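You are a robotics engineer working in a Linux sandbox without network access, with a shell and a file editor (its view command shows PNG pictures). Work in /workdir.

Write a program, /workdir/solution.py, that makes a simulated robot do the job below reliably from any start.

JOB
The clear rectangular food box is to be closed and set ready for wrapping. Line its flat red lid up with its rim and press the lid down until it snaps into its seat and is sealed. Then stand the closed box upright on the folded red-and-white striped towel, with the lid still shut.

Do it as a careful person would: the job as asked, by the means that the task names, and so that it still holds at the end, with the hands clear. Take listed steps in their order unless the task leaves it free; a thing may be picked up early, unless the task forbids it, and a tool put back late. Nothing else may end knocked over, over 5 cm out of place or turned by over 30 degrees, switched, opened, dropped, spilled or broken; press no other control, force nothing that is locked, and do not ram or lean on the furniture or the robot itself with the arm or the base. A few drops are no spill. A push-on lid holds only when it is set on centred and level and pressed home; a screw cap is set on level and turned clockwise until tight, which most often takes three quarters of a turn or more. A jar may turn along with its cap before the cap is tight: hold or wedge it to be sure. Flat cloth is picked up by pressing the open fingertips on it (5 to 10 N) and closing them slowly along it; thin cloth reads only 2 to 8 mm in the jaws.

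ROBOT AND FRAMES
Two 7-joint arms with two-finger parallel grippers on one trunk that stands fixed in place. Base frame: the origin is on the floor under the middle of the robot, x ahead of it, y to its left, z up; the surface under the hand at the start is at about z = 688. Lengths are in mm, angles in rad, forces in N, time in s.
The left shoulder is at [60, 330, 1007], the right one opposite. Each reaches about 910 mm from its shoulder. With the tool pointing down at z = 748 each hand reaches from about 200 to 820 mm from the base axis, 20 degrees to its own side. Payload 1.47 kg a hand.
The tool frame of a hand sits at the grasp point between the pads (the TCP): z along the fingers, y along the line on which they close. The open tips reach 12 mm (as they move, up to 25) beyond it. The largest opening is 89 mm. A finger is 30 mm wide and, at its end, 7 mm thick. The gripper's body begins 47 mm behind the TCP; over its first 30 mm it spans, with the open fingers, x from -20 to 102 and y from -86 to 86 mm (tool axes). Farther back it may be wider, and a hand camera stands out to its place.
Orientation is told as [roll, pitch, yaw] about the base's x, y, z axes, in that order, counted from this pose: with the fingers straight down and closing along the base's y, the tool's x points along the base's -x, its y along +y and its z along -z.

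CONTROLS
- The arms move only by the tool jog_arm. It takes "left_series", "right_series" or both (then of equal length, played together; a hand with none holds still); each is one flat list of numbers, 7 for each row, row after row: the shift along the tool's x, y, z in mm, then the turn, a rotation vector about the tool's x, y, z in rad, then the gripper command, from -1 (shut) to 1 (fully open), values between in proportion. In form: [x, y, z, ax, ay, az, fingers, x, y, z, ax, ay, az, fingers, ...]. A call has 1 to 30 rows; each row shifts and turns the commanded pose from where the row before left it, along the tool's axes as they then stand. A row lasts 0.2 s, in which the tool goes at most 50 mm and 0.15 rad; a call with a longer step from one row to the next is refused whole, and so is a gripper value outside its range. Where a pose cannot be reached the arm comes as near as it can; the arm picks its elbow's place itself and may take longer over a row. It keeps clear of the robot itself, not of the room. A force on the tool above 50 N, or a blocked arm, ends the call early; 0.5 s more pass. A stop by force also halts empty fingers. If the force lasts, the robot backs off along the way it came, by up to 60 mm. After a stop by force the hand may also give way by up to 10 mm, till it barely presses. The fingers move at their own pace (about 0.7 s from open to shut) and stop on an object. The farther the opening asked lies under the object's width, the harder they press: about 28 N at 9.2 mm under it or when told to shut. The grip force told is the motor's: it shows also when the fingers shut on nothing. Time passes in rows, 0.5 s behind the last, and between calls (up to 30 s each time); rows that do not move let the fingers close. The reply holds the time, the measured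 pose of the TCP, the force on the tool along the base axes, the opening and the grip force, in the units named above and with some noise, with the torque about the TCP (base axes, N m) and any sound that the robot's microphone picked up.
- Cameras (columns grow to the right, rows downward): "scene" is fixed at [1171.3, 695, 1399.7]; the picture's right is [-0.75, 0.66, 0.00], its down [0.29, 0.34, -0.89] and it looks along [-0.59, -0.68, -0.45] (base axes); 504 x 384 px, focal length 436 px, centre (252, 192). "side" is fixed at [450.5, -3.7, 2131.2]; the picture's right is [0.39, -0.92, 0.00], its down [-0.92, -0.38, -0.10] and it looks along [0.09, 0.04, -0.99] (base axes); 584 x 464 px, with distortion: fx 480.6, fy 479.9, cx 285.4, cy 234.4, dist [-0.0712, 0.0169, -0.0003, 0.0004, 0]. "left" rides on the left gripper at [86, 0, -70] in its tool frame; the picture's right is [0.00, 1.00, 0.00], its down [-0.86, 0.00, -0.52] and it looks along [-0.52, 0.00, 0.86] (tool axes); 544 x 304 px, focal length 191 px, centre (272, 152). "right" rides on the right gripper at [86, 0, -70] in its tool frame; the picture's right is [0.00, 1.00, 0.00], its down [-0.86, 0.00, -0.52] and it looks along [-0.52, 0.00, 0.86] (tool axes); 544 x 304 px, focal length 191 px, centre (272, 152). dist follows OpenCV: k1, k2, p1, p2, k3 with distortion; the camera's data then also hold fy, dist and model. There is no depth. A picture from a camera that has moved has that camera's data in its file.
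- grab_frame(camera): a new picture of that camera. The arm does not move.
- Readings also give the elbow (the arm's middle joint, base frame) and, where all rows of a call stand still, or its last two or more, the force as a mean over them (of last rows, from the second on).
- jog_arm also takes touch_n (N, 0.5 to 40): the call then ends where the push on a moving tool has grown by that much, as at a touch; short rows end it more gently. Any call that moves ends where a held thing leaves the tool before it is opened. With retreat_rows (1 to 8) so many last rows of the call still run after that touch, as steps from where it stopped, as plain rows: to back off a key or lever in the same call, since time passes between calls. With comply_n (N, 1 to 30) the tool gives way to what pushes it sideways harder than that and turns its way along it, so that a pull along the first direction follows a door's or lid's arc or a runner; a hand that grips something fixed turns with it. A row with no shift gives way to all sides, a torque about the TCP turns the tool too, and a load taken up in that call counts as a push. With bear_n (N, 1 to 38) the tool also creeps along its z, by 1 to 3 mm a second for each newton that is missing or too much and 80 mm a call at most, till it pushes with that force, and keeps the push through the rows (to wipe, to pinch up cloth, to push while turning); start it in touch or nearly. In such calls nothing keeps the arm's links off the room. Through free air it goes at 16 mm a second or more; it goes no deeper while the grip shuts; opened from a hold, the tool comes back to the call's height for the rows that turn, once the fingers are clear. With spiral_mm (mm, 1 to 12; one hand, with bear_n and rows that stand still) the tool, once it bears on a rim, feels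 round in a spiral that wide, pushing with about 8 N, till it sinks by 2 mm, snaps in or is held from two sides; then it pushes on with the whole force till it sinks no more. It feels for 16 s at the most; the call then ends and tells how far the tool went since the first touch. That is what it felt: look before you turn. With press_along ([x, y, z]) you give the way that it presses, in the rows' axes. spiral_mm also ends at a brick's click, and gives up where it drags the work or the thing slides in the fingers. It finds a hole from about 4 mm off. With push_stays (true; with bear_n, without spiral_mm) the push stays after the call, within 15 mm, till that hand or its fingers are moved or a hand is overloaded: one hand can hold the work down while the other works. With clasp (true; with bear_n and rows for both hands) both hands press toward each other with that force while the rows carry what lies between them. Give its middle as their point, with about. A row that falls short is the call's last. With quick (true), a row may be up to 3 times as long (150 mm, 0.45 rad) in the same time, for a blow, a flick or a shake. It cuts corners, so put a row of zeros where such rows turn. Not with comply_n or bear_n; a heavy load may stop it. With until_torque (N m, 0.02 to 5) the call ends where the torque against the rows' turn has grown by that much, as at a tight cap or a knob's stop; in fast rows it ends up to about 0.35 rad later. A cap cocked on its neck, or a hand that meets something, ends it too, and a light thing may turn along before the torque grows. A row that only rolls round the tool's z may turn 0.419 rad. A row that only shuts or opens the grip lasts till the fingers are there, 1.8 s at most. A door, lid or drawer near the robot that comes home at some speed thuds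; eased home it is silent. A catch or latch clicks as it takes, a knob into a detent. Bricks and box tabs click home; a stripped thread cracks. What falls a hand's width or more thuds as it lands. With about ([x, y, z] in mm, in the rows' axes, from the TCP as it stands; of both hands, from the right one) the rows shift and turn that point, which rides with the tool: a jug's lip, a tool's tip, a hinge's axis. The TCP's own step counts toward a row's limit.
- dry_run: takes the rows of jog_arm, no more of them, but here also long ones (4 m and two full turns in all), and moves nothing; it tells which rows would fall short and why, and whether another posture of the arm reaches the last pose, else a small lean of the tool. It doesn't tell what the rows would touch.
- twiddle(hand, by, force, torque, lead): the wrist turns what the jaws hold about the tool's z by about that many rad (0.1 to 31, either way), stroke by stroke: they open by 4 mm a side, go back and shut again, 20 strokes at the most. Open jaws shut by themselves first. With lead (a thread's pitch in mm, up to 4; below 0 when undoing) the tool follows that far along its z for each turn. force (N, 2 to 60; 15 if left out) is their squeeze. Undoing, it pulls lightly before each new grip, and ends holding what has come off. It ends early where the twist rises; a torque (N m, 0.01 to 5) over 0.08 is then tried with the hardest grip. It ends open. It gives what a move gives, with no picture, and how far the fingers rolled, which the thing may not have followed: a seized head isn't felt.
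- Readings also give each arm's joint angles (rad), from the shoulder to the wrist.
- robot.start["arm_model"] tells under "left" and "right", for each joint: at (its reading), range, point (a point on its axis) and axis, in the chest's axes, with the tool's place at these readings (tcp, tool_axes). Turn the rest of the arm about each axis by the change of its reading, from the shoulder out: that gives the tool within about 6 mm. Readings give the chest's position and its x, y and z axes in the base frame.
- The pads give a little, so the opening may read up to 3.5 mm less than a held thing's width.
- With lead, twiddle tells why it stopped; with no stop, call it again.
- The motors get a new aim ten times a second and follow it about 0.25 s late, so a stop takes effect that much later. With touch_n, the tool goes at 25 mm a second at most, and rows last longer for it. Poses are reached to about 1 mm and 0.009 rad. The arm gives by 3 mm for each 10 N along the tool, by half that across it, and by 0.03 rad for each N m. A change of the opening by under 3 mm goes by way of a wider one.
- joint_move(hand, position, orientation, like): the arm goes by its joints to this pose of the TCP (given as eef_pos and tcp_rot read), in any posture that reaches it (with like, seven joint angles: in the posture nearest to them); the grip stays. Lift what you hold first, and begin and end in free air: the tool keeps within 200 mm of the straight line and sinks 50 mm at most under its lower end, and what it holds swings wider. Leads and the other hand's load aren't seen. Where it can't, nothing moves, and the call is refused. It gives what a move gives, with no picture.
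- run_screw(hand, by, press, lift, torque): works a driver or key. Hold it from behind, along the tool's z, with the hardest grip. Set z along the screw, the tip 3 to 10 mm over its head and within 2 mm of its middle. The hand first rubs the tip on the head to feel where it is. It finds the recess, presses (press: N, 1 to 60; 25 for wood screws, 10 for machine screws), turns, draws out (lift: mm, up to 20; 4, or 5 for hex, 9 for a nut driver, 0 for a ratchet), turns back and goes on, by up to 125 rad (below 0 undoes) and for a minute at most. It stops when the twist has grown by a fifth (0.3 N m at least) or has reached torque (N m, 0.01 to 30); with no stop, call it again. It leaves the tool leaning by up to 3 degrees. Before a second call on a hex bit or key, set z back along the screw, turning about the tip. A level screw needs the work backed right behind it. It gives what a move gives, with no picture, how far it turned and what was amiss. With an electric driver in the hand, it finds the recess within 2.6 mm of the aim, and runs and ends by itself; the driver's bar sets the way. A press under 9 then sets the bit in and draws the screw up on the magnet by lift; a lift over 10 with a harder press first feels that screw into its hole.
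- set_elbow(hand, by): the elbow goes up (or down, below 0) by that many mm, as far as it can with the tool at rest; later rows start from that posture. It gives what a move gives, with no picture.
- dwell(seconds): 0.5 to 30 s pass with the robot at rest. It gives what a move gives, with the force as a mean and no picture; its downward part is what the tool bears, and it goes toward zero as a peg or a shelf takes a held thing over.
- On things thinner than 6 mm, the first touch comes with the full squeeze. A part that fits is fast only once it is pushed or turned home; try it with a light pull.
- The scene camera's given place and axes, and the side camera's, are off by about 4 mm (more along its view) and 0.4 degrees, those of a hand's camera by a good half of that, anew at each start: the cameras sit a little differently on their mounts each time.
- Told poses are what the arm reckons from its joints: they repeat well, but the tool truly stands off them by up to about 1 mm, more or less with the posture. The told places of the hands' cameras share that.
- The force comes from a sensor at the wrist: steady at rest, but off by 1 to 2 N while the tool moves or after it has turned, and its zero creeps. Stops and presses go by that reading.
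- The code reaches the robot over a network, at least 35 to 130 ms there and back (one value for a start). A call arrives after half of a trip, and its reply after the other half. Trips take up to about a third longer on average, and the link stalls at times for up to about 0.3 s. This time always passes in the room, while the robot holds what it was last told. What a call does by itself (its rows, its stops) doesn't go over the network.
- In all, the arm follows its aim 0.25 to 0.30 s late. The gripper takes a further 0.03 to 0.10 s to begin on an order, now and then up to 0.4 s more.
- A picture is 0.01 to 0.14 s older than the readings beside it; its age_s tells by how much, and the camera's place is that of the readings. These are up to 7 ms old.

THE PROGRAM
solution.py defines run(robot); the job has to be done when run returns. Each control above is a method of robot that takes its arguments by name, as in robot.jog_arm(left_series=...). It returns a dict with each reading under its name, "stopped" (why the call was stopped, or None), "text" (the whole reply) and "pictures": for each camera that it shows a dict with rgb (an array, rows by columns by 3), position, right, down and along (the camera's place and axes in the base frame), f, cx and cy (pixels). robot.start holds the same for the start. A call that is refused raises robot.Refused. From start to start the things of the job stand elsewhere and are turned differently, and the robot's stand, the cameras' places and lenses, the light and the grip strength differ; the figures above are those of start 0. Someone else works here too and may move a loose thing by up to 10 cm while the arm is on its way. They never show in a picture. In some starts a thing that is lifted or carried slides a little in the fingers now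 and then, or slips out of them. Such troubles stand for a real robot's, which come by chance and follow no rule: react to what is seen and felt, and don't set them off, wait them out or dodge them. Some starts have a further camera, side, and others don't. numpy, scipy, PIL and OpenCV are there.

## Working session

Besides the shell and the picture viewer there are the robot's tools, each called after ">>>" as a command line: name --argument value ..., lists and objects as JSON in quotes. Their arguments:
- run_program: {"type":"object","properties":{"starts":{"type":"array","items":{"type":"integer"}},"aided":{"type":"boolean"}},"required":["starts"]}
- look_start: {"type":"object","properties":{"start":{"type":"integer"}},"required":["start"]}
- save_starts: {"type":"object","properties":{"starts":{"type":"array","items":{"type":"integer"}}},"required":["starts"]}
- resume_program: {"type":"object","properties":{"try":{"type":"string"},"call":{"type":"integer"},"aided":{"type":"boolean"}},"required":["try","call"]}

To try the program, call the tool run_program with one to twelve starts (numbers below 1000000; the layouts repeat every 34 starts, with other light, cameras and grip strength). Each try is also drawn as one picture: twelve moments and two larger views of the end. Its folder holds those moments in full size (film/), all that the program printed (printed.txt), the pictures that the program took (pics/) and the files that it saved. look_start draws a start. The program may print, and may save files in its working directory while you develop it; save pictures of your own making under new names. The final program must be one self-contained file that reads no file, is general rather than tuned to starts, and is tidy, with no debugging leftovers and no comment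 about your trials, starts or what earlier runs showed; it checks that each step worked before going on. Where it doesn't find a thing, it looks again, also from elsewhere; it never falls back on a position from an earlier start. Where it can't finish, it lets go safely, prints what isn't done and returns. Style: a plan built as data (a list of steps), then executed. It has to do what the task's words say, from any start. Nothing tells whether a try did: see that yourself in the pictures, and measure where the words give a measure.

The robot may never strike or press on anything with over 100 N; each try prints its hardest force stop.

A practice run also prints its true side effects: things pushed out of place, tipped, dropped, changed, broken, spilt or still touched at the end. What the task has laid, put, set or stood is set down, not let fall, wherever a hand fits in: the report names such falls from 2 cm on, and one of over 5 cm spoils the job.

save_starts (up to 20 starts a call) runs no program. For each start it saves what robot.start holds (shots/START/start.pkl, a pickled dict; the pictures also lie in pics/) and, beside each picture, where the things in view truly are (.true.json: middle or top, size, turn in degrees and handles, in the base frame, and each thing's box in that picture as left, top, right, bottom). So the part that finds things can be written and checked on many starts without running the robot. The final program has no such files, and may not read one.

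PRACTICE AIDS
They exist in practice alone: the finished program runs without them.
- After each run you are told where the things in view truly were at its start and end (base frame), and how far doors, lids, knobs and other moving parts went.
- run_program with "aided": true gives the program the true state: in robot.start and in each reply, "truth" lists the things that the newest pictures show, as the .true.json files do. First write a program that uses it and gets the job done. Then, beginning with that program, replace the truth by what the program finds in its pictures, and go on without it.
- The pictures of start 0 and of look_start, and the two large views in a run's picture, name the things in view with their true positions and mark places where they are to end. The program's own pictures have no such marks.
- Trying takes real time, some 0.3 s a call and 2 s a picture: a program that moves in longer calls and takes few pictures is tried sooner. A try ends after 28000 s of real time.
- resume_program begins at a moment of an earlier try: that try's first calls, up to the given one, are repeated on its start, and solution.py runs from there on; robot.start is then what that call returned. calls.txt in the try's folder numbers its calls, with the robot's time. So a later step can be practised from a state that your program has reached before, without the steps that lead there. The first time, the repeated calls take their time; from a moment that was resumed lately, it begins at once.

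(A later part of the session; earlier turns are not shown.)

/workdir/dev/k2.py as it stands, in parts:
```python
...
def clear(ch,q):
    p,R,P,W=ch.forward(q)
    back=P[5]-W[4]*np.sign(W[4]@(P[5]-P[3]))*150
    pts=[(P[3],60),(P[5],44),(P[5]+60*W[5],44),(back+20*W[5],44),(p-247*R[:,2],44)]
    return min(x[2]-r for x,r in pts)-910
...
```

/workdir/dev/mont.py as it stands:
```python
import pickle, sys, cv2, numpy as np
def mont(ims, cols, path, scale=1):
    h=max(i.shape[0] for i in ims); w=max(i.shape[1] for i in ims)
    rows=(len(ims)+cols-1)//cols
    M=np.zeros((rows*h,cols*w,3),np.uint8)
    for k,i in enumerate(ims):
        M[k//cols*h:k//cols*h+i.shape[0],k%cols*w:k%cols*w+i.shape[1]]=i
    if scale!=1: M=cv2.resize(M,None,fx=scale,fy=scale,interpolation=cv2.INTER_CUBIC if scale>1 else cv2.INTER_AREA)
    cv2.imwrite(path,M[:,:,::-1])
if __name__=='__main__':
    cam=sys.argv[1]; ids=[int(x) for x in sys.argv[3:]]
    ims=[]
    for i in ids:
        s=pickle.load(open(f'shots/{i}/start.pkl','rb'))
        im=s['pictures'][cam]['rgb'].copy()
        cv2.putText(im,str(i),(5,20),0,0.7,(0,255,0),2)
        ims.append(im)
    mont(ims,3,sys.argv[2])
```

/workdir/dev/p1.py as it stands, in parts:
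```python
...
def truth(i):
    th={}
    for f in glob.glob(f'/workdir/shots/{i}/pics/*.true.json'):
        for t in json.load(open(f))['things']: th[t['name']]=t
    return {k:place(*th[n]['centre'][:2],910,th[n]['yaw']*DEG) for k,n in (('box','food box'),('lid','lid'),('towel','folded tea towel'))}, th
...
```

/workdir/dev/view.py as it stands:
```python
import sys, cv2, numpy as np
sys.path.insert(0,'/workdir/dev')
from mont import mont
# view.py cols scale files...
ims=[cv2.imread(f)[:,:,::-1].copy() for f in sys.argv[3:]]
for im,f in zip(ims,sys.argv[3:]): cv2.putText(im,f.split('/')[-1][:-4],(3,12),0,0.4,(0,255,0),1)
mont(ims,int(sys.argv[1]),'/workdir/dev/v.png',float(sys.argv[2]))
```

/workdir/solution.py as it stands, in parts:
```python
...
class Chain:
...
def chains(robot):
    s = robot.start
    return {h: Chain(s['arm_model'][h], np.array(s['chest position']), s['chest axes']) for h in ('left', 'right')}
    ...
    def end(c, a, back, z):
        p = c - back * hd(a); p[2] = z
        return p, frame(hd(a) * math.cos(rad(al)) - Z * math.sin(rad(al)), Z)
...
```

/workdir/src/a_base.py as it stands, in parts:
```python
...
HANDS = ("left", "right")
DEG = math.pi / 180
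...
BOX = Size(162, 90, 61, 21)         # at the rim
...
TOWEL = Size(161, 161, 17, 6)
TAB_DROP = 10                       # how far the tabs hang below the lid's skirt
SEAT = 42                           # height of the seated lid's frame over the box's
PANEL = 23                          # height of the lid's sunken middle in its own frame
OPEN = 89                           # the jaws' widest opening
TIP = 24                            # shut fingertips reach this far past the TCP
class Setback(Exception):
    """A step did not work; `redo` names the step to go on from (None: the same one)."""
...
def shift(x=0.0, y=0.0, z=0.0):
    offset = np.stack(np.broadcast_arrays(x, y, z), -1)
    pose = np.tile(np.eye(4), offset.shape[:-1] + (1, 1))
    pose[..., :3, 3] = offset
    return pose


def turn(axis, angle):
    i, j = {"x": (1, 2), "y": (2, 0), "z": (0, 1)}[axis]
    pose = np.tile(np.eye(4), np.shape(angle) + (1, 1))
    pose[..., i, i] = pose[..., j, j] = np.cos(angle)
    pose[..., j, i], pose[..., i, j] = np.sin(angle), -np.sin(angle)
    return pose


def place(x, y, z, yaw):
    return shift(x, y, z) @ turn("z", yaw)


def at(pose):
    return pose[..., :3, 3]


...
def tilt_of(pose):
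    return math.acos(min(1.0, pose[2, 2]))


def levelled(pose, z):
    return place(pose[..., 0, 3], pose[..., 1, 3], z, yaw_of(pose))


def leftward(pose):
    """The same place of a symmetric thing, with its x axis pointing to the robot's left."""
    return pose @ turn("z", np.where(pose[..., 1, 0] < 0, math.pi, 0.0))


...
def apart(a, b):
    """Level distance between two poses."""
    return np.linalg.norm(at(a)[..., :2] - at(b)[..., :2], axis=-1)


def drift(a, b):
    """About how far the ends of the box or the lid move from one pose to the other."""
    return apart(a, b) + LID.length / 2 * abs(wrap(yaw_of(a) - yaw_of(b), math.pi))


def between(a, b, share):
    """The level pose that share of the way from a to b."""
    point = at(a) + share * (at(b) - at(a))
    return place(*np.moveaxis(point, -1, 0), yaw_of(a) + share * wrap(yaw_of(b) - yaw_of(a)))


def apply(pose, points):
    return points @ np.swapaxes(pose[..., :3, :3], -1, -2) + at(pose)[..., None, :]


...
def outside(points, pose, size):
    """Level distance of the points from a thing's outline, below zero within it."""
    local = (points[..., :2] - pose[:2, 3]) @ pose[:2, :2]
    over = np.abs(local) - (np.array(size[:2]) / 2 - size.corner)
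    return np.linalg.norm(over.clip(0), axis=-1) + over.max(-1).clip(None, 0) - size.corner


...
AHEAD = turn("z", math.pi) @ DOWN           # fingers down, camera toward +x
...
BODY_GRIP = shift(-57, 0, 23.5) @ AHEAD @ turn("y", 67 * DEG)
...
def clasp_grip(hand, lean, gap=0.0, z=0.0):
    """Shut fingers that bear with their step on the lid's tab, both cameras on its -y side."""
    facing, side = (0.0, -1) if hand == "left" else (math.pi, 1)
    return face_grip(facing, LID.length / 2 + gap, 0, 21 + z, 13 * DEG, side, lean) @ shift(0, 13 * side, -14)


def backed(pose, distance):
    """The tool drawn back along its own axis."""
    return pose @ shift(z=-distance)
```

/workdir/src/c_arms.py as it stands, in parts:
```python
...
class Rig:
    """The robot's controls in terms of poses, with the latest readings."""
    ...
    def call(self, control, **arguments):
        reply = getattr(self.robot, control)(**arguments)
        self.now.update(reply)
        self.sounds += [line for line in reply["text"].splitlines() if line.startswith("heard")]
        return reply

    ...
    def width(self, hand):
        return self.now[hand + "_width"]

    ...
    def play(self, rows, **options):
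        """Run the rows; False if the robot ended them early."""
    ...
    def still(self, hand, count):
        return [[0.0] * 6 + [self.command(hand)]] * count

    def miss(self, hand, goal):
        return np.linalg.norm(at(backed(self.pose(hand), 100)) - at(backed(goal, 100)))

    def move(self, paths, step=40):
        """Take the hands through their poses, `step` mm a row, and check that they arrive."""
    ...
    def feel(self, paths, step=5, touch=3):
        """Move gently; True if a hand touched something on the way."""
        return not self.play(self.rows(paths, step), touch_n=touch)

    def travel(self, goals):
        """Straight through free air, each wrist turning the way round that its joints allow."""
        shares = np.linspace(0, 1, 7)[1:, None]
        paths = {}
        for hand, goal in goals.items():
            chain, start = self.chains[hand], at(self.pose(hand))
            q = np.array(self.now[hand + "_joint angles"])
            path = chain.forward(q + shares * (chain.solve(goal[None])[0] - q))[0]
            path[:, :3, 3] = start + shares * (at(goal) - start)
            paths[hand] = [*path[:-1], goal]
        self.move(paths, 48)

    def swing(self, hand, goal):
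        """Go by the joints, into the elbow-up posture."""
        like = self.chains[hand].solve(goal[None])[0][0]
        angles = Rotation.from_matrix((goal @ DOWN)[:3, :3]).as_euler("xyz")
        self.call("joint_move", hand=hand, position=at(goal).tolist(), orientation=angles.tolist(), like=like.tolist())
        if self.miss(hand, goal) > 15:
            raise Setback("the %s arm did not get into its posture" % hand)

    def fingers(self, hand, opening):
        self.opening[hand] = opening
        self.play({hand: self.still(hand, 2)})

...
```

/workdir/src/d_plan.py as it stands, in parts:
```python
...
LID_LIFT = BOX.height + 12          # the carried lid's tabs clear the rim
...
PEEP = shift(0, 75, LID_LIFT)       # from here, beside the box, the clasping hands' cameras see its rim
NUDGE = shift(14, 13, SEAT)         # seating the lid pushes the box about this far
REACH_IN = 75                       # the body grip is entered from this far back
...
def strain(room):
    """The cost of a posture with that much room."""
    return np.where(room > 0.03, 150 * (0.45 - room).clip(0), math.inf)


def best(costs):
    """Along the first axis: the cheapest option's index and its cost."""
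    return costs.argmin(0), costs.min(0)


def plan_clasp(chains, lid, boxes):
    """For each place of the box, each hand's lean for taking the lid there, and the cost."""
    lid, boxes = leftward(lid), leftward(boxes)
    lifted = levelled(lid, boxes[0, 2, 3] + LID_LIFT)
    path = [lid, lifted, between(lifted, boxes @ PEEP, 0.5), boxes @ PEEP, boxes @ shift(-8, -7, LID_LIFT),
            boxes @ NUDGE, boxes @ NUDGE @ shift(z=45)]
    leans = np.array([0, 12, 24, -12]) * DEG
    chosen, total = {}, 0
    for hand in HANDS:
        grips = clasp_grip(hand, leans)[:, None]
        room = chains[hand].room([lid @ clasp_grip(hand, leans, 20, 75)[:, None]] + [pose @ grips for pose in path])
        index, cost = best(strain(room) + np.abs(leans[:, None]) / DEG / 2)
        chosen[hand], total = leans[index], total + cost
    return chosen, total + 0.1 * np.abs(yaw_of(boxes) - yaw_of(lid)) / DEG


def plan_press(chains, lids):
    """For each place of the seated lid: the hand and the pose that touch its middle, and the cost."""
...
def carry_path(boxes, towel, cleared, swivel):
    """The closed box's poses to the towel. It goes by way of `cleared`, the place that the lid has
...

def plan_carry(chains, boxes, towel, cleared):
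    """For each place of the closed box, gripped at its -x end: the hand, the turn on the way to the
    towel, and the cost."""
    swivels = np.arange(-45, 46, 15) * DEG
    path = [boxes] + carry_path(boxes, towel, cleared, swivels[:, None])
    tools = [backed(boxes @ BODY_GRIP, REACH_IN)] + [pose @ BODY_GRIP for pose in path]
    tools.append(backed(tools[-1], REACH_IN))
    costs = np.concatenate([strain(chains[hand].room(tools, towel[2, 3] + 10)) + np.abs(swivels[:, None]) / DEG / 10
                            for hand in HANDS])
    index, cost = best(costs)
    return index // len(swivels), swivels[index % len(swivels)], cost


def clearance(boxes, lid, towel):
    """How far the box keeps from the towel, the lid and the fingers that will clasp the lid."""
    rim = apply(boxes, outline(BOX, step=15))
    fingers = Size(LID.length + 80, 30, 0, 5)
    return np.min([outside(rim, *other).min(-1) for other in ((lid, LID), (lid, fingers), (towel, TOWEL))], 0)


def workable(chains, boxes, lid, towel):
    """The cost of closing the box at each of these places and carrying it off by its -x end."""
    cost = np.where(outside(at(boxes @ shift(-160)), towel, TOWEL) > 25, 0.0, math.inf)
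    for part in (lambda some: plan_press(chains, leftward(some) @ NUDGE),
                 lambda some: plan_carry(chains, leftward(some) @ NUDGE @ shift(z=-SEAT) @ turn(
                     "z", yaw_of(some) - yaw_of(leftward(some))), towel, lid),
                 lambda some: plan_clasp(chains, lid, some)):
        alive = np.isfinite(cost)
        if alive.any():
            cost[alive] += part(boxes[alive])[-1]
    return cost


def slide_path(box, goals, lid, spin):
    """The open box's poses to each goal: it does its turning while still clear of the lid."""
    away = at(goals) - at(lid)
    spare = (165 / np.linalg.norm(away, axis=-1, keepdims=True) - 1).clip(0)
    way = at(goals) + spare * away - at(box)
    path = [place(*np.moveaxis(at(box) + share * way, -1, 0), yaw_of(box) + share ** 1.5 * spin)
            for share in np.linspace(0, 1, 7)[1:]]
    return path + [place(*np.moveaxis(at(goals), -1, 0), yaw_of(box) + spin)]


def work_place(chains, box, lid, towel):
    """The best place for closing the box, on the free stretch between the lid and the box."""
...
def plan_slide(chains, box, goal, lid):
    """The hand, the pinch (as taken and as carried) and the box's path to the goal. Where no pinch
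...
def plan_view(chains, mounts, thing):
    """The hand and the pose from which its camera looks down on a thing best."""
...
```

```bash
cd /workdir/src && python - <<'EOF'
import re
s=open('d_plan.py').read()
s=s.replace('''    leans = np.array([0, 12, 24, -12]) * DEG''','''    leans = np.array([0, 12, 24, -8]) * DEG''')
old=s[s.index('def plan_carry('):s.index('def clearance(')]
new='''def nearest_hand(chains, thing):
    return min(HANDS, key=lambda hand: apart(chains[hand].shoulder, thing))


def plan_carry(chains, boxes, towel, cleared):
    """For each place of the closed box, gripped at its -x end by the hand on the towel's side: the
    turn on the way to the towel, and the cost."""
    swivels = np.arange(-45, 46, 15) * DEG
    path = [boxes] + carry_path(boxes, towel, cleared, swivels[:, None])
    tools = [backed(boxes @ BODY_GRIP, REACH_IN)] + [pose @ BODY_GRIP for pose in path]
    room = chains[nearest_hand(chains, towel)].room(tools + [backed(tools[-1], REACH_IN)], towel[2, 3] + 10)
    index, cost = best(strain(room) + np.abs(swivels[:, None]) / DEG / 10)
    return swivels[index], cost


'''
s=s.replace(old,new)
old=s[s.index('def workable('):s.index('def slide_path(')]
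new='''def workable(chains, boxes, lid, towel):
    """The cost of closing the box at each of these places and carrying it off by its -x end."""
    closed = boxes.copy()
    closed[:, :2, 3] = at(leftward(boxes) @ NUDGE)[:, :2]
    cost = np.where(outside(at(closed @ shift(-160)), towel, TOWEL) > 25, 0.0, math.inf)
    for part in (lambda some: plan_press(chains, closed[some] @ shift(z=SEAT)),
                 lambda some: plan_carry(chains, closed[some], towel, lid),
                 lambda some: plan_clasp(chains, lid, boxes[some])):
        alive = np.isfinite(cost)
        if alive.any():
            cost[alive] += part(alive)[-1]
    return cost


'''
s=s.replace(old,new)
open('d_plan.py','w').write(s)
EOF
cat > e_steps.py <<'EOF'
# ------------------------------------------------------------------------------------------- steps

# The clasped lid's way onto the rim: x, y, its skirt's height over the rim, pitch and roll (degrees).
# The fit is too close to aim at. So a low tab, and then a low side of the skirt, is hooked outside
# the rim and pushes the light box into line while the lid comes level.
HOOK_TAB = [(-8, 0, 12, -5, 0), (6, 0, 12, -5, 0), (11, 0, 5, 0, 0)]
HOOK_SKIRT = [(11, -7, 5, 0, 0), (11, -7, 1, 0, 8), (12, 8, 1, 0, 8), (14, 13, -5.5, 0, 0)]


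def over_rim(x, y, height, pitch, roll):
    return shift(x, y, BOX.height + height) @ turn("y", pitch * DEG) @ turn("x", roll * DEG) @ shift(z=-TAB_DROP)


class Job:
    """What is known about the things, and the steps of the plan."""

    def __init__(self, robot):
        self.rig = Rig(robot)
        self.chains = self.rig.chains
        self.eyes = Eyes(self.rig)
        self.counter = self.lid = self.box = self.towel = None
        self.lid_home = None        # where the lid was picked up from the counter
        self.sealed = False
        self.holding = None         # "rim", "lid" or "body"
        self.grips = {}             # the holding hands' poses in the held thing's frame

    # ---- what holds

    def lid_is_on(self):
        return self.lid[2, 3] > self.counter + SEAT / 2

    def box_is_placed(self):
        if self.lid_is_on():
            return True
        ends = self.box @ turn("z", np.array([0, math.pi]))
        return (clearance(self.box, self.lid, self.towel) > 8
                and np.isfinite(workable(self.chains, ends, self.lid, self.towel)).any())

    def lid_is_seated(self):
        heights = (self.counter + SEAT, self.counter + SEAT + TOWEL.height)
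        return tilt_of(self.lid) < 3.5 * DEG and min(abs(self.lid[2, 3] - z) for z in heights) < 5

    def box_is_on_towel(self):
        return apart(self.box, self.towel) < 25

    # ---- looking

    def see(self, name, hands, moved=math.inf):
        """Find a thing anew; it is a setback if it is gone or over `moved` from where it was."""
        before = getattr(self, name)
        pose = self.eyes.find(name, self.eyes.take(hands), before, self)
        if pose is None:
            raise Setback("the %s is not to be seen" % name)
        setattr(self, name, pose)
        if name == "lid" and self.lid_is_on():
            self.box = pose @ shift(z=-SEAT)
        if name != "towel" and drift(pose, before) > moved:
            raise Setback("the %s is %.0f mm from where it was" % (name, drift(pose, before)))
        return pose

    def inspect(self, name):
        """Take a close look at a thing from above."""
        hand, view = plan_view(self.chains, self.eyes.mounts, levelled(getattr(self, name), self.counter))
        self.park(other(hand))
        self.rig.opening[hand] = OPEN
        self.rig.travel({hand: view})
        return self.see(name, [hand])

    def survey(self):
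        for azimuth, lean in LOOKOUTS:
            self.rig.opening = dict.fromkeys(HANDS, OPEN)
            self.rig.travel({hand: self.lookout(hand, azimuth, lean) for hand in HANDS})
            if self.eyes.survey(self.eyes.take(HANDS), self):
                return
        raise Setback("the lid, the box and the towel are not all to be seen")

    # ---- getting out of the way

    def lookout(self, hand, azimuth=0, lean=45):
        return self.chains[hand].shoulder @ turn("z", azimuth * DEG) @ shift(330, 0, 230) @ AHEAD @ turn("y", lean * DEG)

    def rise(self, hand, height):
        """Go up until the TCP is that high over the counter, toward the shoulder if it is far out."""
        pose = self.rig.pose(hand)
        if self.counter is None or pose[2, 3] > self.counter + height - 5:
            return
        inward = (at(self.chains[hand].shoulder) - at(pose))[:2] / apart(self.chains[hand].shoulder, pose)
        pulls = np.arange(0, 161, 40)
        goals = shift(*np.outer(inward, pulls), self.counter + height - pose[2, 3]) @ pose
        self.rig.move({hand: [goals[best(strain(self.chains[hand].room([goals])) + 0.2 * pulls)[0]]]})

    def park(self, hand):
        rest = self.lookout(hand)
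        if self.rig.miss(hand, rest) > 10:
            self.rise(hand, 150)
            if abs(self.rig.now[hand + "_joint angles"][4]) > 0.9:
                self.rig.swing(hand, rest)
            else:
                self.rig.travel({hand: rest})

    def let_go(self):
        """Set down whatever is held and draw the hands away from the things."""
        if self.holding == "lid":
            self.put_lid_back()
        elif self.holding == "body":
            self.lower_box()
        elif self.holding == "rim":
            self.release_rim()
        for hand in HANDS:
            pose = self.rig.pose(hand)
            if self.counter is not None and pose[2, 3] < self.counter + 110 and hand in self.grips:
                self.rig.move({hand: [backed(pose, 60)]}, 15)
        self.grips = {}
        for hand in HANDS:
            self.rise(hand, 150)
        for hand in HANDS:
            self.park(hand)

    # ---- the open box

    def slide_box(self):
        self.inspect("box")
        for _ in range(4):
            if self.box_is_placed():
                return
            goal = work_place(self.chains, self.box, self.lid, self.towel)
            hand, taken, carried, path = plan_slide(self.chains, self.box, goal, self.lid)
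            self.pinch_rim(hand, taken)
            lifted = [pose @ shift(z=3) for pose in path]
            self.rig.move({hand: [pose @ taken for pose in lifted[:2]] + [pose @ carried for pose in lifted[2:]]}, 20)
            self.rig.move({hand: [path[-1] @ carried]}, 2)
            self.release_rim()
            self.box = path[-1]
            self.inspect("box")
        raise Setback("the box does not come to stand where both arms reach it")

    def pinch_rim(self, hand, grip):
        self.park(other(hand))
        self.rig.opening[hand] = 40
        self.rig.travel({hand: backed(self.box @ grip, 60)})
        box = self.see("box", [hand], 20)
        self.grips = {hand: grip}
        self.rig.move({hand: [backed(box @ grip, 36)]}, 15)
        if self.rig.feel({hand: [box @ grip]}):
            raise Setback("a finger met something on its way to the box's wall")
        self.see("box", [hand], 12)
        self.holding = "rim"
        self.rig.fingers(hand, 0)
        if not 2 < self.rig.width(hand) < 14:
            raise Setback("the box's wall is not between the fingers")

    def release_rim(self):
        hand, = self.grips
        self.rig.fingers(hand, 30)
        self.holding, self.grips = None, {}
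        self.rig.move({hand: [backed(self.rig.pose(hand), 60)]}, 15)

    # ---- the lid

    def clasp_lid(self, leans):
        def hands(gap, z):
            return {hand: [leftward(self.lid) @ clasp_grip(hand, leans[hand], gap, z)] for hand in HANDS}

        self.rig.opening = dict.fromkeys(HANDS, 0)
        for hand in HANDS:
            self.rig.travel({hand: hands(20, 75)[hand][0]})
        self.see("lid", HANDS, 25)
        self.rig.move(hands(12, 26), 20)
        self.see("lid", HANDS, 8)
        self.grips = dict.fromkeys(HANDS)
        if self.rig.feel(hands(10, 0)):
            raise Setback("a finger met something beside the lid")
        self.see("lid", HANDS, 6)
        self.rig.move(hands(0, 0), 2)
        self.holding = "lid"
        self.span = apart(*map(self.rig.pose, HANDS))
        self.clasp({hand: [self.rig.pose(hand)] for hand in HANDS}, 10)
        seen = self.see("lid", HANDS, 10)
        ends = [self.rig.pose(hand) @ np.linalg.inv(clasp_grip(hand, leans[hand])) for hand in HANDS]
        middle = between(*ends, 0.5)
        self.lid = middle @ shift(y=(np.linalg.inv(middle) @ seen)[1, 3])
        self.grips = {hand: np.linalg.inv(self.lid) @ self.rig.pose(hand) for hand in HANDS}

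    def clasp(self, paths, step):
        middle = sum(at(self.rig.pose(hand)) for hand in HANDS) / 2
        done = self.rig.clasp(paths, middle, step)
        if abs(apart(*map(self.rig.pose, HANDS)) - self.span) > 7:
            self.spread_hands()
            raise Setback("the lid is not between the hands")
        if not done or max(self.rig.miss(hand, paths[hand][-1]) for hand in HANDS) > 12:
            raise Setback("the hands could not carry the lid on")

    def carry_lid(self, poses, step=15):
        self.clasp({hand: [pose @ self.grips[hand] for pose in poses] for hand in HANDS}, step)
        self.lid = poses[-1]

    def spread_hands(self):
        poses = {hand: self.rig.pose(hand) for hand in HANDS}
        self.holding, self.grips = None, {}
        middle = sum(map(at, poses.values())) / 2
        out = {hand: (at(pose) - middle) * [1, 1, 0] / np.linalg.norm(at(pose) - middle) for hand, pose in poses.items()}
        self.rig.move({hand: [shift(*14 * out[hand]) @ poses[hand]] for hand in HANDS}, 4)
        self.rig.move({hand: [shift(*22 * out[hand] + [0, 0, 45]) @ poses[hand]] for hand in HANDS}, 20)

    def put_lid_back(self):
        if all(grip is not None for grip in self.grips.values()):
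            height = self.counter + LID_LIFT
            self.lid = self.rig.pose("left") @ np.linalg.inv(self.grips["left"])
            if apart(self.lid, self.lid_home) > 10:
                here, home = levelled(self.lid, height), levelled(self.lid_home, height)
                self.carry_lid([here])
                for share in (0.5, 1):
                    self.carry_lid([between(here, home, share)])
            self.carry_lid([self.lid_home @ shift(z=2)], 8)
        self.spread_hands()

    def lift_lid(self):
        self.clasp_lid({hand: lean[0] for hand, lean in plan_clasp(self.chains, self.lid, self.box[None])[0].items()})
        self.lid_home = self.lid
        self.carry_lid([self.lid @ shift(z=LID_LIFT)])

    def seat_lid(self):
        lifted, peep = self.lid, levelled(leftward(self.box), self.lid_home[2, 3]) @ PEEP
        for share in (0.5, 1):
            self.carry_lid([between(lifted, peep, share)])
        box = levelled(leftward(self.see("box", HANDS, 25)), self.lid_home[2, 3])
        self.carry_lid([box @ over_rim(-8, 0, 24, -5, 0)])
        self.carry_lid([box @ over_rim(-8, 0, 22, -5, 0)])
        free = {hand: self.rig.force(hand)[2] for hand in HANDS}
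        for way in (HOOK_TAB, HOOK_SKIRT):
            self.carry_lid([box @ over_rim(*point) for point in way], 2)
            if max(self.rig.force(hand)[2] - free[hand] for hand in HANDS) > 2.5:
                raise Setback("the lid caught on the rim")
        self.carry_lid([box @ NUDGE @ shift(z=1)], 1)
        self.spread_hands()
        self.see("lid", HANDS)
        if not self.lid_is_seated():
            raise Setback("the lid does not lie level on the rim")

    def press_lid(self):
        index, poses, cost = plan_press(self.chains, self.lid[None])
        if not np.isfinite(cost[0]):
            raise Setback("no hand reaches the lid's middle")
        hand, touch = HANDS[index[0]], poses[0]
        self.park(other(hand))
        self.rig.opening[hand] = 0
        self.rig.travel({hand: backed(touch, 50)})
        touch[:2, 3] = at(self.see("lid", [hand], 20))[:2]
        self.grips = {hand: None}
        self.rig.move({hand: [backed(touch, 12)]}, 20)
        if not self.rig.feel({hand: [backed(touch, -8)]}, 1.5, 2):
            raise Setback("the fingers did not meet the lid")
        level = self.rig.pose(hand)[2, 3] - TIP - PANEL - SEAT
        self.rig.sounds.clear()
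        for force in (20, 32):
            self.rig.play({hand: self.rig.still(hand, 8)}, bear_n=force)
            if any("snap" in sound for sound in self.rig.sounds):
                self.sealed = True
                break
        self.rig.move({hand: [backed(touch, 50)]}, 20)
        self.grips = {}
        if not self.sealed:
            raise Setback("the lid did not snap shut")
        if abs(level - self.counter) < 8:
            self.counter = level
        self.see("lid", [hand])

    # ---- the closed box

    def take_box(self):
        hand = nearest_hand(self.chains, self.towel)
        for each in HANDS:
            self.park(each)
        self.see("towel", HANDS)
        ends = self.standing_box() @ turn("z", np.array([0, math.pi]))
        swivels, costs = plan_carry(self.chains, ends, self.towel, self.lid_home)
        if not np.isfinite(costs.min()):
            raise Setback("the closed box is out of reach")
        self.swivel, planned = swivels[costs.argmin()], ends[costs.argmin()]

        def grip():
            return facing(self.standing_box(), planned) @ BODY_GRIP

        self.rig.swing(hand, shift(z=110) @ backed(grip(), REACH_IN))
        self.rig.opening[hand] = OPEN
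        self.see("lid", [hand], 25)
        self.rig.move({hand: [backed(grip(), REACH_IN)]}, 25)
        self.see("lid", [hand], 10)
        self.grips = {hand: BODY_GRIP}
        self.rig.move({hand: [backed(grip(), REACH_IN - 12)]}, 10)
        if self.rig.feel({hand: [grip()]}):
            raise Setback("a finger met something on its way round the box")
        self.see("lid", [hand], 8)
        self.holding = "body"
        self.rig.fingers(hand, 0)
        self.box = facing(self.standing_box(), planned)
        self.grips = {hand: np.linalg.inv(self.box) @ self.rig.pose(hand)}
        self.check_hold()

    def standing_box(self):
        on_towel = outside(at(self.box), self.towel, TOWEL) < 0
        return levelled(self.box, self.counter + TOWEL.height * on_towel)

    def check_hold(self):
        """Make sure that the closed box is in the jaws, and see how it sits in them."""
        (hand, grip), = self.grips.items()
        if not 62 < self.rig.width(hand) < 86:
            raise Setback("the box is not in the jaws")
        expected = self.rig.pose(hand) @ np.linalg.inv(grip)
        self.lid = expected @ shift(z=SEAT)
        self.box = facing(self.see("lid", [hand]) @ shift(z=-SEAT), expected)
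        grip = np.linalg.inv(self.box) @ self.rig.pose(hand)
        slip = grip @ np.linalg.inv(BODY_GRIP)
        print('      slip', at(slip), tilt_of(slip) / DEG, self.rig.width(hand))

    def stand_box(self):
        hand, = self.grips
        start = self.standing_box()
        for leg in range(4):
            pose = carry_path(start, self.towel, self.lid_home, self.swivel)[leg]
            self.rig.move({hand: [pose @ self.grips[hand]]}, 20)
            self.check_hold()
            self.see("towel", HANDS)
        self.lower_box()
        self.see("lid", [hand])

    def lower_box(self):
        hand, = self.grips
        pose = self.rig.pose(hand)
        self.rig.feel({hand: [shift(z=self.counter + 20 - pose[2, 3]) @ pose]}, 1.5, 2)
        self.rig.fingers(hand, OPEN)
        self.holding, self.grips = None, {}
        self.rig.move({hand: [backed(self.rig.pose(hand), REACH_IN)]}, 12)

    def finish(self):
        self.let_go()
        self.see("lid", HANDS)
        self.see("towel", HANDS)
        if not (self.box_is_on_towel() and self.lid_is_seated()):
            raise Setback("the box does not stand upright in the middle of the towel")


def other(hand):
    return HANDS[1 - HANDS.index(hand)]


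def facing(pose, like):
    """The same place of a symmetric thing, turned end for end if that is nearer to `like`."""
    return pose @ turn("z", math.pi * (pose[:3, 0] @ like[:3, 0] < 0))


LOOKOUTS = [(0, 45), (0, 15), (-35, 45), (35, 45), (0, 65)]

Step = namedtuple("Step", "task action needed")

PLAN = [
    Step("find the lid, the box and the towel", Job.survey, lambda job: True),
    Step("slide the box to where both arms reach", Job.slide_box, lambda job: not job.lid_is_on()),
    Step("pick up the lid", Job.lift_lid, lambda job: not job.lid_is_on()),
    Step("line the lid up with the rim", Job.seat_lid, lambda job: job.holding == "lid"),
    Step("press the lid home", Job.press_lid, lambda job: not job.sealed),
    Step("pick up the closed box", Job.take_box, lambda job: not job.box_is_on_towel()),
    Step("stand the box on the towel", Job.stand_box, lambda job: job.holding == "body"),
    Step("clear the hands and check the result", Job.finish, lambda job: True),
]
ROUNDS = 10


def run(robot):
    job = Job(robot)
    for _ in range(ROUNDS):
        try:
            for index, step in enumerate(PLAN):
                if step.needed(job):
                    print("%6.1f s  %s" % (job.rig.now["clock"], step.task))
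                    step.action(job)
            print("Done: the closed box stands on the towel.")
            return
        except (Setback, robot.Refused) as trouble:
            print("          setback: %s" % trouble)
            job.let_go()
    print("Not done: " + "; ".join(step.task for step in PLAN[index:]))
EOF
cat > b_aided.py <<'EOF'
import pickle
np.set_printoptions(precision=1, suppress=True, linewidth=170)
NAMES = {'lid': 'lid', 'box': 'food box', 'towel': 'folded tea towel'}
class Eyes:
    def __init__(self, rig):
        self.rig = rig; self.truth = {}; self.log = []
        self.fixed = [c for c in rig.now['pictures'] if c not in HANDS]
        self.mounts = {}
        for hand in HANDS:
            pic, back = rig.now['pictures'][hand], np.linalg.inv(rig.pose(hand))
            self.mounts[hand] = (apply(back, np.array([pic['position']]))[0], back[:3, :3] @ pic['along'])
    def take(self, hands):
        pics = {}
        for c in list(hands) + self.fixed:
            rep = self.rig.call('grab_frame', camera=c); pics[c] = rep['pictures'][c]
            for t in rep['truth']: self.truth[t['name']] = t
        return pics
    def true(self, name):
        t = self.truth[NAMES[name]]
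        z = {'lid': t['centre'][2] - 18.5, 'box': t['centre'][2] - 30.5, 'towel': 910}[name]
        return place(*t['centre'][:2], z, t['yaw'] * DEG) @ turn('x', t['tilt'] * DEG * (t['tilt'] > 3))
    def note(self, what, pics, job, before=None):
        rec = dict(what=what, pics=pics, truth={k: self.truth.get(v) for k, v in NAMES.items()}, before=before, holding=job.holding, clock=self.rig.now['clock'],
                   hands={h: (self.rig.pose(h), self.rig.width(h)) for h in HANDS})
        self.log.append(0); pickle.dump(rec, open('look%03d.pkl' % len(self.log), 'wb'))
        print('         ', len(self.log), what, [(k, t['centre'], t['yaw'], t['tilt']) for k, t in rec['truth'].items() if t and (k == what or what == 'survey')], 'w', [self.rig.width(h) for h in HANDS], self.rig.sounds)
    def find(self, name, pics, before, job):
        self.note(name, pics, job, before)
        return facing(self.true(name), before)
    def survey(self, pics, job):
        self.note('survey', pics, job)
        job.counter = job.counter or 910
        job.lid, job.box, job.towel = self.true('lid'), self.true('box'), self.true('towel')
        return True


EOF
cat > mk.sh <<'EOF'
#!/bin/bash
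cd /workdir/src; cat a_base.py $1 c_arms.py d_plan.py e_steps.py $2 > /workdir/solution.py; python -m pyflakes /workdir/solution.py 2>/dev/null; python -c "import ast;ast.parse(open('/workdir/solution.py').read())"
EOF
chmod +x mk.sh; ./mk.sh b_aided.py
```

```text
(no output)
```

>>> run_program --starts '[0,3]' --aided true

```text
start 0: the program crashed; ended at 6 s after 5 calls; force stops 0; side effects: none; picture: runs/021_start0/film.png
truly, at the start (base frame, mm): food box middle [733.0, -213.0, 940.0], turned 54.0 degrees; folded tea towel middle [832.0, 224.0, 918.0], turned -174.0 degrees; spray head middle [264.0, -825.0, 1159.0], slid to -0.0 (shut 0.0, open 70.0); tap spout middle [357.0, -920.0, 1256.0], turned to -0.0 degrees (shut 0.0, open 75.0); lid middle [516.0, -21.0, 928.0], turned -135.0 degrees; soap pump middle [693.0, -762.0, 1092.0], slid to -0.0 (shut 0.0, open 13.0); steel pot middle [278.0, -659.0, 764.0], turned -135.0 degrees; mug middle [410.0, -645.0, 772.0], turned -94.0 degrees; tap lever middle [361.0, -1034.0, 1049.0], turned to 0.0 degrees (shut 0.0, open 32.0); hand soap bottle middle [696.0, -762.0, 992.0], turned -123.0 degrees; tall cut glass middle [531.0, -616.0, 785.0], turned -123.0 degrees
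truly, at the end (base frame, mm): food box middle [733.0, -213.0, 940.0], turned 54.0 degrees; folded tea towel middle [832.0, 224.0, 918.0], turned -174.0 degrees
truly, parts that move: spray head slides from 0 (shut) to 70 (open) mm: -0 at the start, -0 to -0 on the way, -0 at the end; tap spout turns from 0 (shut) to 75 (open) degrees: -0 at the start, -0 to -0 on the way, -0 at the end; soap pump slides from 0 (shut) to 13 (open) mm: -0 at the start, -0 to -0 on the way, -0 at the end; tap lever turns from 0 (shut) to 32 (open) degrees: 0 at the start, 0 to 0 on the way, 0 at the end
   0.0 s  find the lid, the box and the towel
          1 survey [('box', [733.0, -213.0, 940.0], 54.0, 0), ('towel', [832.0, 224.0, 918.0], -174.0, 0)] w [88.8, 88.8] []
Traceback (most recent call last):
  File "solution.py", line 926, in run
    step.action(job)
    ~~~~~~~~~~~^^^^^
  File "solution.py", line 623, in survey
    if self.eyes.survey(self.eyes.take(HANDS), self):
       ~~~~~~~~~~~~~~~~^^^^^^^^^^^^^^^^^^^^^^^^^^^^^
  File "solution.py", line 192, in survey
    job.lid, job.box, job.towel = self.true('lid'), self.true('box'), self.true('towel')
                                  ~~~~~~~~~^^^^^^^
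  File "solution.py", line 178, in true
    t = self.truth[NAMES[name]]
        ~~~~~~~~~~^^^^^^^^^^^^^
KeyError: 'lid'

start 3: the program ran to its end; ended at 210 s after 158 calls; force stops 0; side effects: none; picture: runs/021_start3/film.png
truly, at the start (base frame, mm): food box middle [610.0, 409.0, 940.0], turned 49.0 degrees; folded tea towel middle [384.0, 552.0, 918.0], turned 67.0 degrees; lid middle [330.0, 350.0, 928.0], turned -90.0 degrees; spray boost button middle [702.0, -396.0, 1164.0], slid to -0.0 (shut 0.0, open 2.0); spray head middle [720.0, -397.0, 1159.0], slid to -0.0 (shut 0.0, open 70.0)
truly, at the end (base frame, mm): food box middle [431.0, 342.0, 940.0], turned 90.0 degrees; folded tea towel middle [384.0, 552.0, 918.0], turned 67.0 degrees; lid middle [330.0, 349.0, 928.0], turned -91.0 degrees; spray boost button middle [702.0, -396.0, 1164.0], slid to -0.0 (shut 0.0, open 2.0); spray head middle [720.0, -397.0, 1159.0], slid to -0.0 (shut 0.0, open 70.0); tumbler middle [585.0, 565.0, 956.0], turned -90.0 degrees
truly, parts that move: spray boost button slides from 0 (shut) to 2 (open) mm: -0 at the start, -0 to -0 on the way, -0 at the end; spray head slides from 0 (shut) to 70 (open) mm: -0 at the start, -0 to -0 on the way, -0 at the end; wide unit top drawer slides from 0 (shut) to 420 (open) mm: 0 at the start, 0 to 0 on the way, 0 at the end
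h
          setback: the right hand did not get to its place
 126.5 s  find the lid, the box and the towel
          15 survey [('lid', [330.0, 349.0, 928.0], -91.0, 0), ('box', [431.0, 342.0, 940.0], 90.0, 0), ('towel', [384.0, 552.0, 918.0], 67.0, 0)] w [88.8, 88.8] []
 129.1 s  slide the box to where both arms reach
          setback: the right hand did not get to its place
 139.0 s  find the lid, the box and the towel
          16 survey [('lid', [330.0, 349.0, 928.0], -91.0, 0), ('box', [431.0, 342.0, 940.0], 90.0, 0), ('towel', [384.0, 552.0, 918.0], 67.0, 0)] w [88.8, 88.8] []
 140.8 s  slide the box to where both arms reach
          setback: the right hand did not get to its place
 151.1 s  find the lid, the box and the towel
          17 survey [('lid', [330.0, 349.0, 928.0], -91.0, 0), ('box', [431.0, 342.0, 940.0], 90.0, 0), ('towel', [384.0, 552.0, 918.0], 67.0, 0)] w [88.8, 88.8] []
 152.9 s  slide the box to where both arms reach
          setback: the right hand did not get to its place
 162.9 s  find the lid, the box and the towel
          18 survey [('lid', [330.0, 349.0, 928.0], -91.0, 0), ('box', [431.0, 342.0, 940.0], 90.0, 0), ('towel', [384.0, 552.0, 918.0], 67.0, 0)] w [88.8, 88.8] []
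 164.7 s  slide the box to where both arms reach
          setback: the right hand did not get to its place
 174.4 s  find the lid, the box and the towel
          19 survey [('lid', [330.0, 349.0, 928.0], -91.0, 0), ('box', [431.0, 342.0, 940.0], 90.0, 0), ('towel', [384.0, 552.0, 918.0], 67.0, 0)] w [88.8, 88.8] []
 176.2 s  slide the box to where both arms reach
          setback: the right hand did not get to its place
 186.0 s  find the lid, the box and the towel
          20 survey [('lid', [330.0, 349.0, 928.0], -91.0, 0), ('box', [431.0, 342.0, 940.0], 90.0, 0), ('towel', [384.0, 552.0, 918.0], 67.0, 0)] w [88.8, 88.8] []
 187.8 s  slide the box to where both arms reach
          setback: the right hand did not get to its place
 197.6 s  find the lid, the box and the towel
          21 survey [('lid', [330.0, 349.0, 928.0], -91.0, 0), ('box', [431.0, 342.0, 940.0], 90.0, 0), ('towel', [384.0, 552.0, 918.0], 67.0, 0)] w [88.8, 88.8] []
 199.4 s  slide the box to where both arms reach
          setback: the right hand did not get to its place
Not done: slide the box to where both arms reach; pick up the lid; line the lid up with the rim; press the lid home; pick up the closed box; stand the box on the towel; clear the hands and check the result
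```

```bash
cd /workdir; head -32 runs/021_start3/printed.txt | cut -c1-200; wc -l solution.py; python dev/view.py 4 0.8 $(ls runs/021_start0/pics/*.png | tail -4) $(ls runs/021_start3/pics/*.png | sed -n 5,8p) runs/021_start3/film/*1[01]*.png
```

```text
   0.0 s  find the lid, the box and the towel
          1 survey [('lid', [330.0, 350.0, 928.0], -90.0, 0), ('box', [610.0, 409.0, 940.0], 49.0, 0), ('towel', [384.0, 552.0, 918.0], 67.0, 0)] w [88.8, 88.8] []
   5.5 s  slide the box to where both arms reach
          2 box [('box', [610.0, 409.0, 940.0], 49.0, 0)] w [88.8, 88.8] []
          3 box [('box', [533.0, 358.0, 940.0], 49.0, 0)] w [40.4, 88.8] []
          setback: the box is 92 mm from where it was
  21.5 s  find the lid, the box and the towel
          4 survey [('lid', [330.0, 350.0, 928.0], -90.0, 0), ('box', [533.0, 358.0, 940.0], 49.0, 0), ('towel', [384.0, 552.0, 918.0], 67.0, 0)] w [88.8, 88.8] []
  23.3 s  slide the box to where both arms reach
          5 box [('box', [533.0, 358.0, 940.0], 49.0, 0)] w [88.8, 88.8] []
          6 box [('box', [533.0, 358.0, 940.0], 49.0, 0)] w [40.0, 88.8] []
          7 box [('box', [533.0, 358.0, 940.0], 49.0, 0)] w [40.0, 88.8] []
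          8 box [('box', [445.0, 328.0, 940.0], 90.0, 0)] w [30.0, 88.8] []
  55.0 s  pick up the lid
          9 lid [('lid', [330.0, 350.0, 928.0], -90.0, 0)] w [0.0, 0.0] []
          10 lid [('lid', [330.0, 350.0, 928.0], -90.0, 0)] w [0.0, 0.0] []
          11 lid [('lid', [330.0, 350.0, 928.0], -90.0, 0)] w [0.0, 0.0] []
          12 lid [('lid', [331.0, 349.0, 929.0], -90.0, 0)] w [0.0, 0.0] []
  70.9 s  line the lid up with the rim
          13 box [('box', [445.0, 328.0, 940.0], 90.0, 0)] w [0.0, 0.0] []
          setback: the lid caught on the rim
 111.8 s  find the lid, the box and the towel
          14 survey [('lid', [330.0, 349.0, 928.0], -91.0, 0), ('box', [431.0, 342.0, 940.0], 90.0, 0), ('towel', [384.0, 552.0, 918.0], 67.0, 0)] w [88.8, 88.8] []
 113.7 s  slide the box to where both arms reach
          setback: the right hand did not get to its place
 126.5 s  find the lid, the box and the towel
          15 survey [('lid', [330.0, 349.0, 928.0], -91.0, 0), ('box', [431.0, 342.0, 940.0], 90.0, 0), ('towel', [384.0, 552.0, 918.0], 67.0, 0)] w [88.8, 88.8] []
 129.1 s  slide the box to where both arms reach
          setback: the right hand did not get to its place
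 139.0 s  find the lid, the box and the towel
          16 survey [('lid', [330.0, 349.0, 928.0], -91.0, 0), ('box', [431.0, 342.0, 940.0], 90.0, 0), ('towel', [384.0, 552.0, 918.0], 67.0, 0)] w [88.8, 88.8] []
 140.8 s  slide the box to where both arms reach
932 solution.py
```

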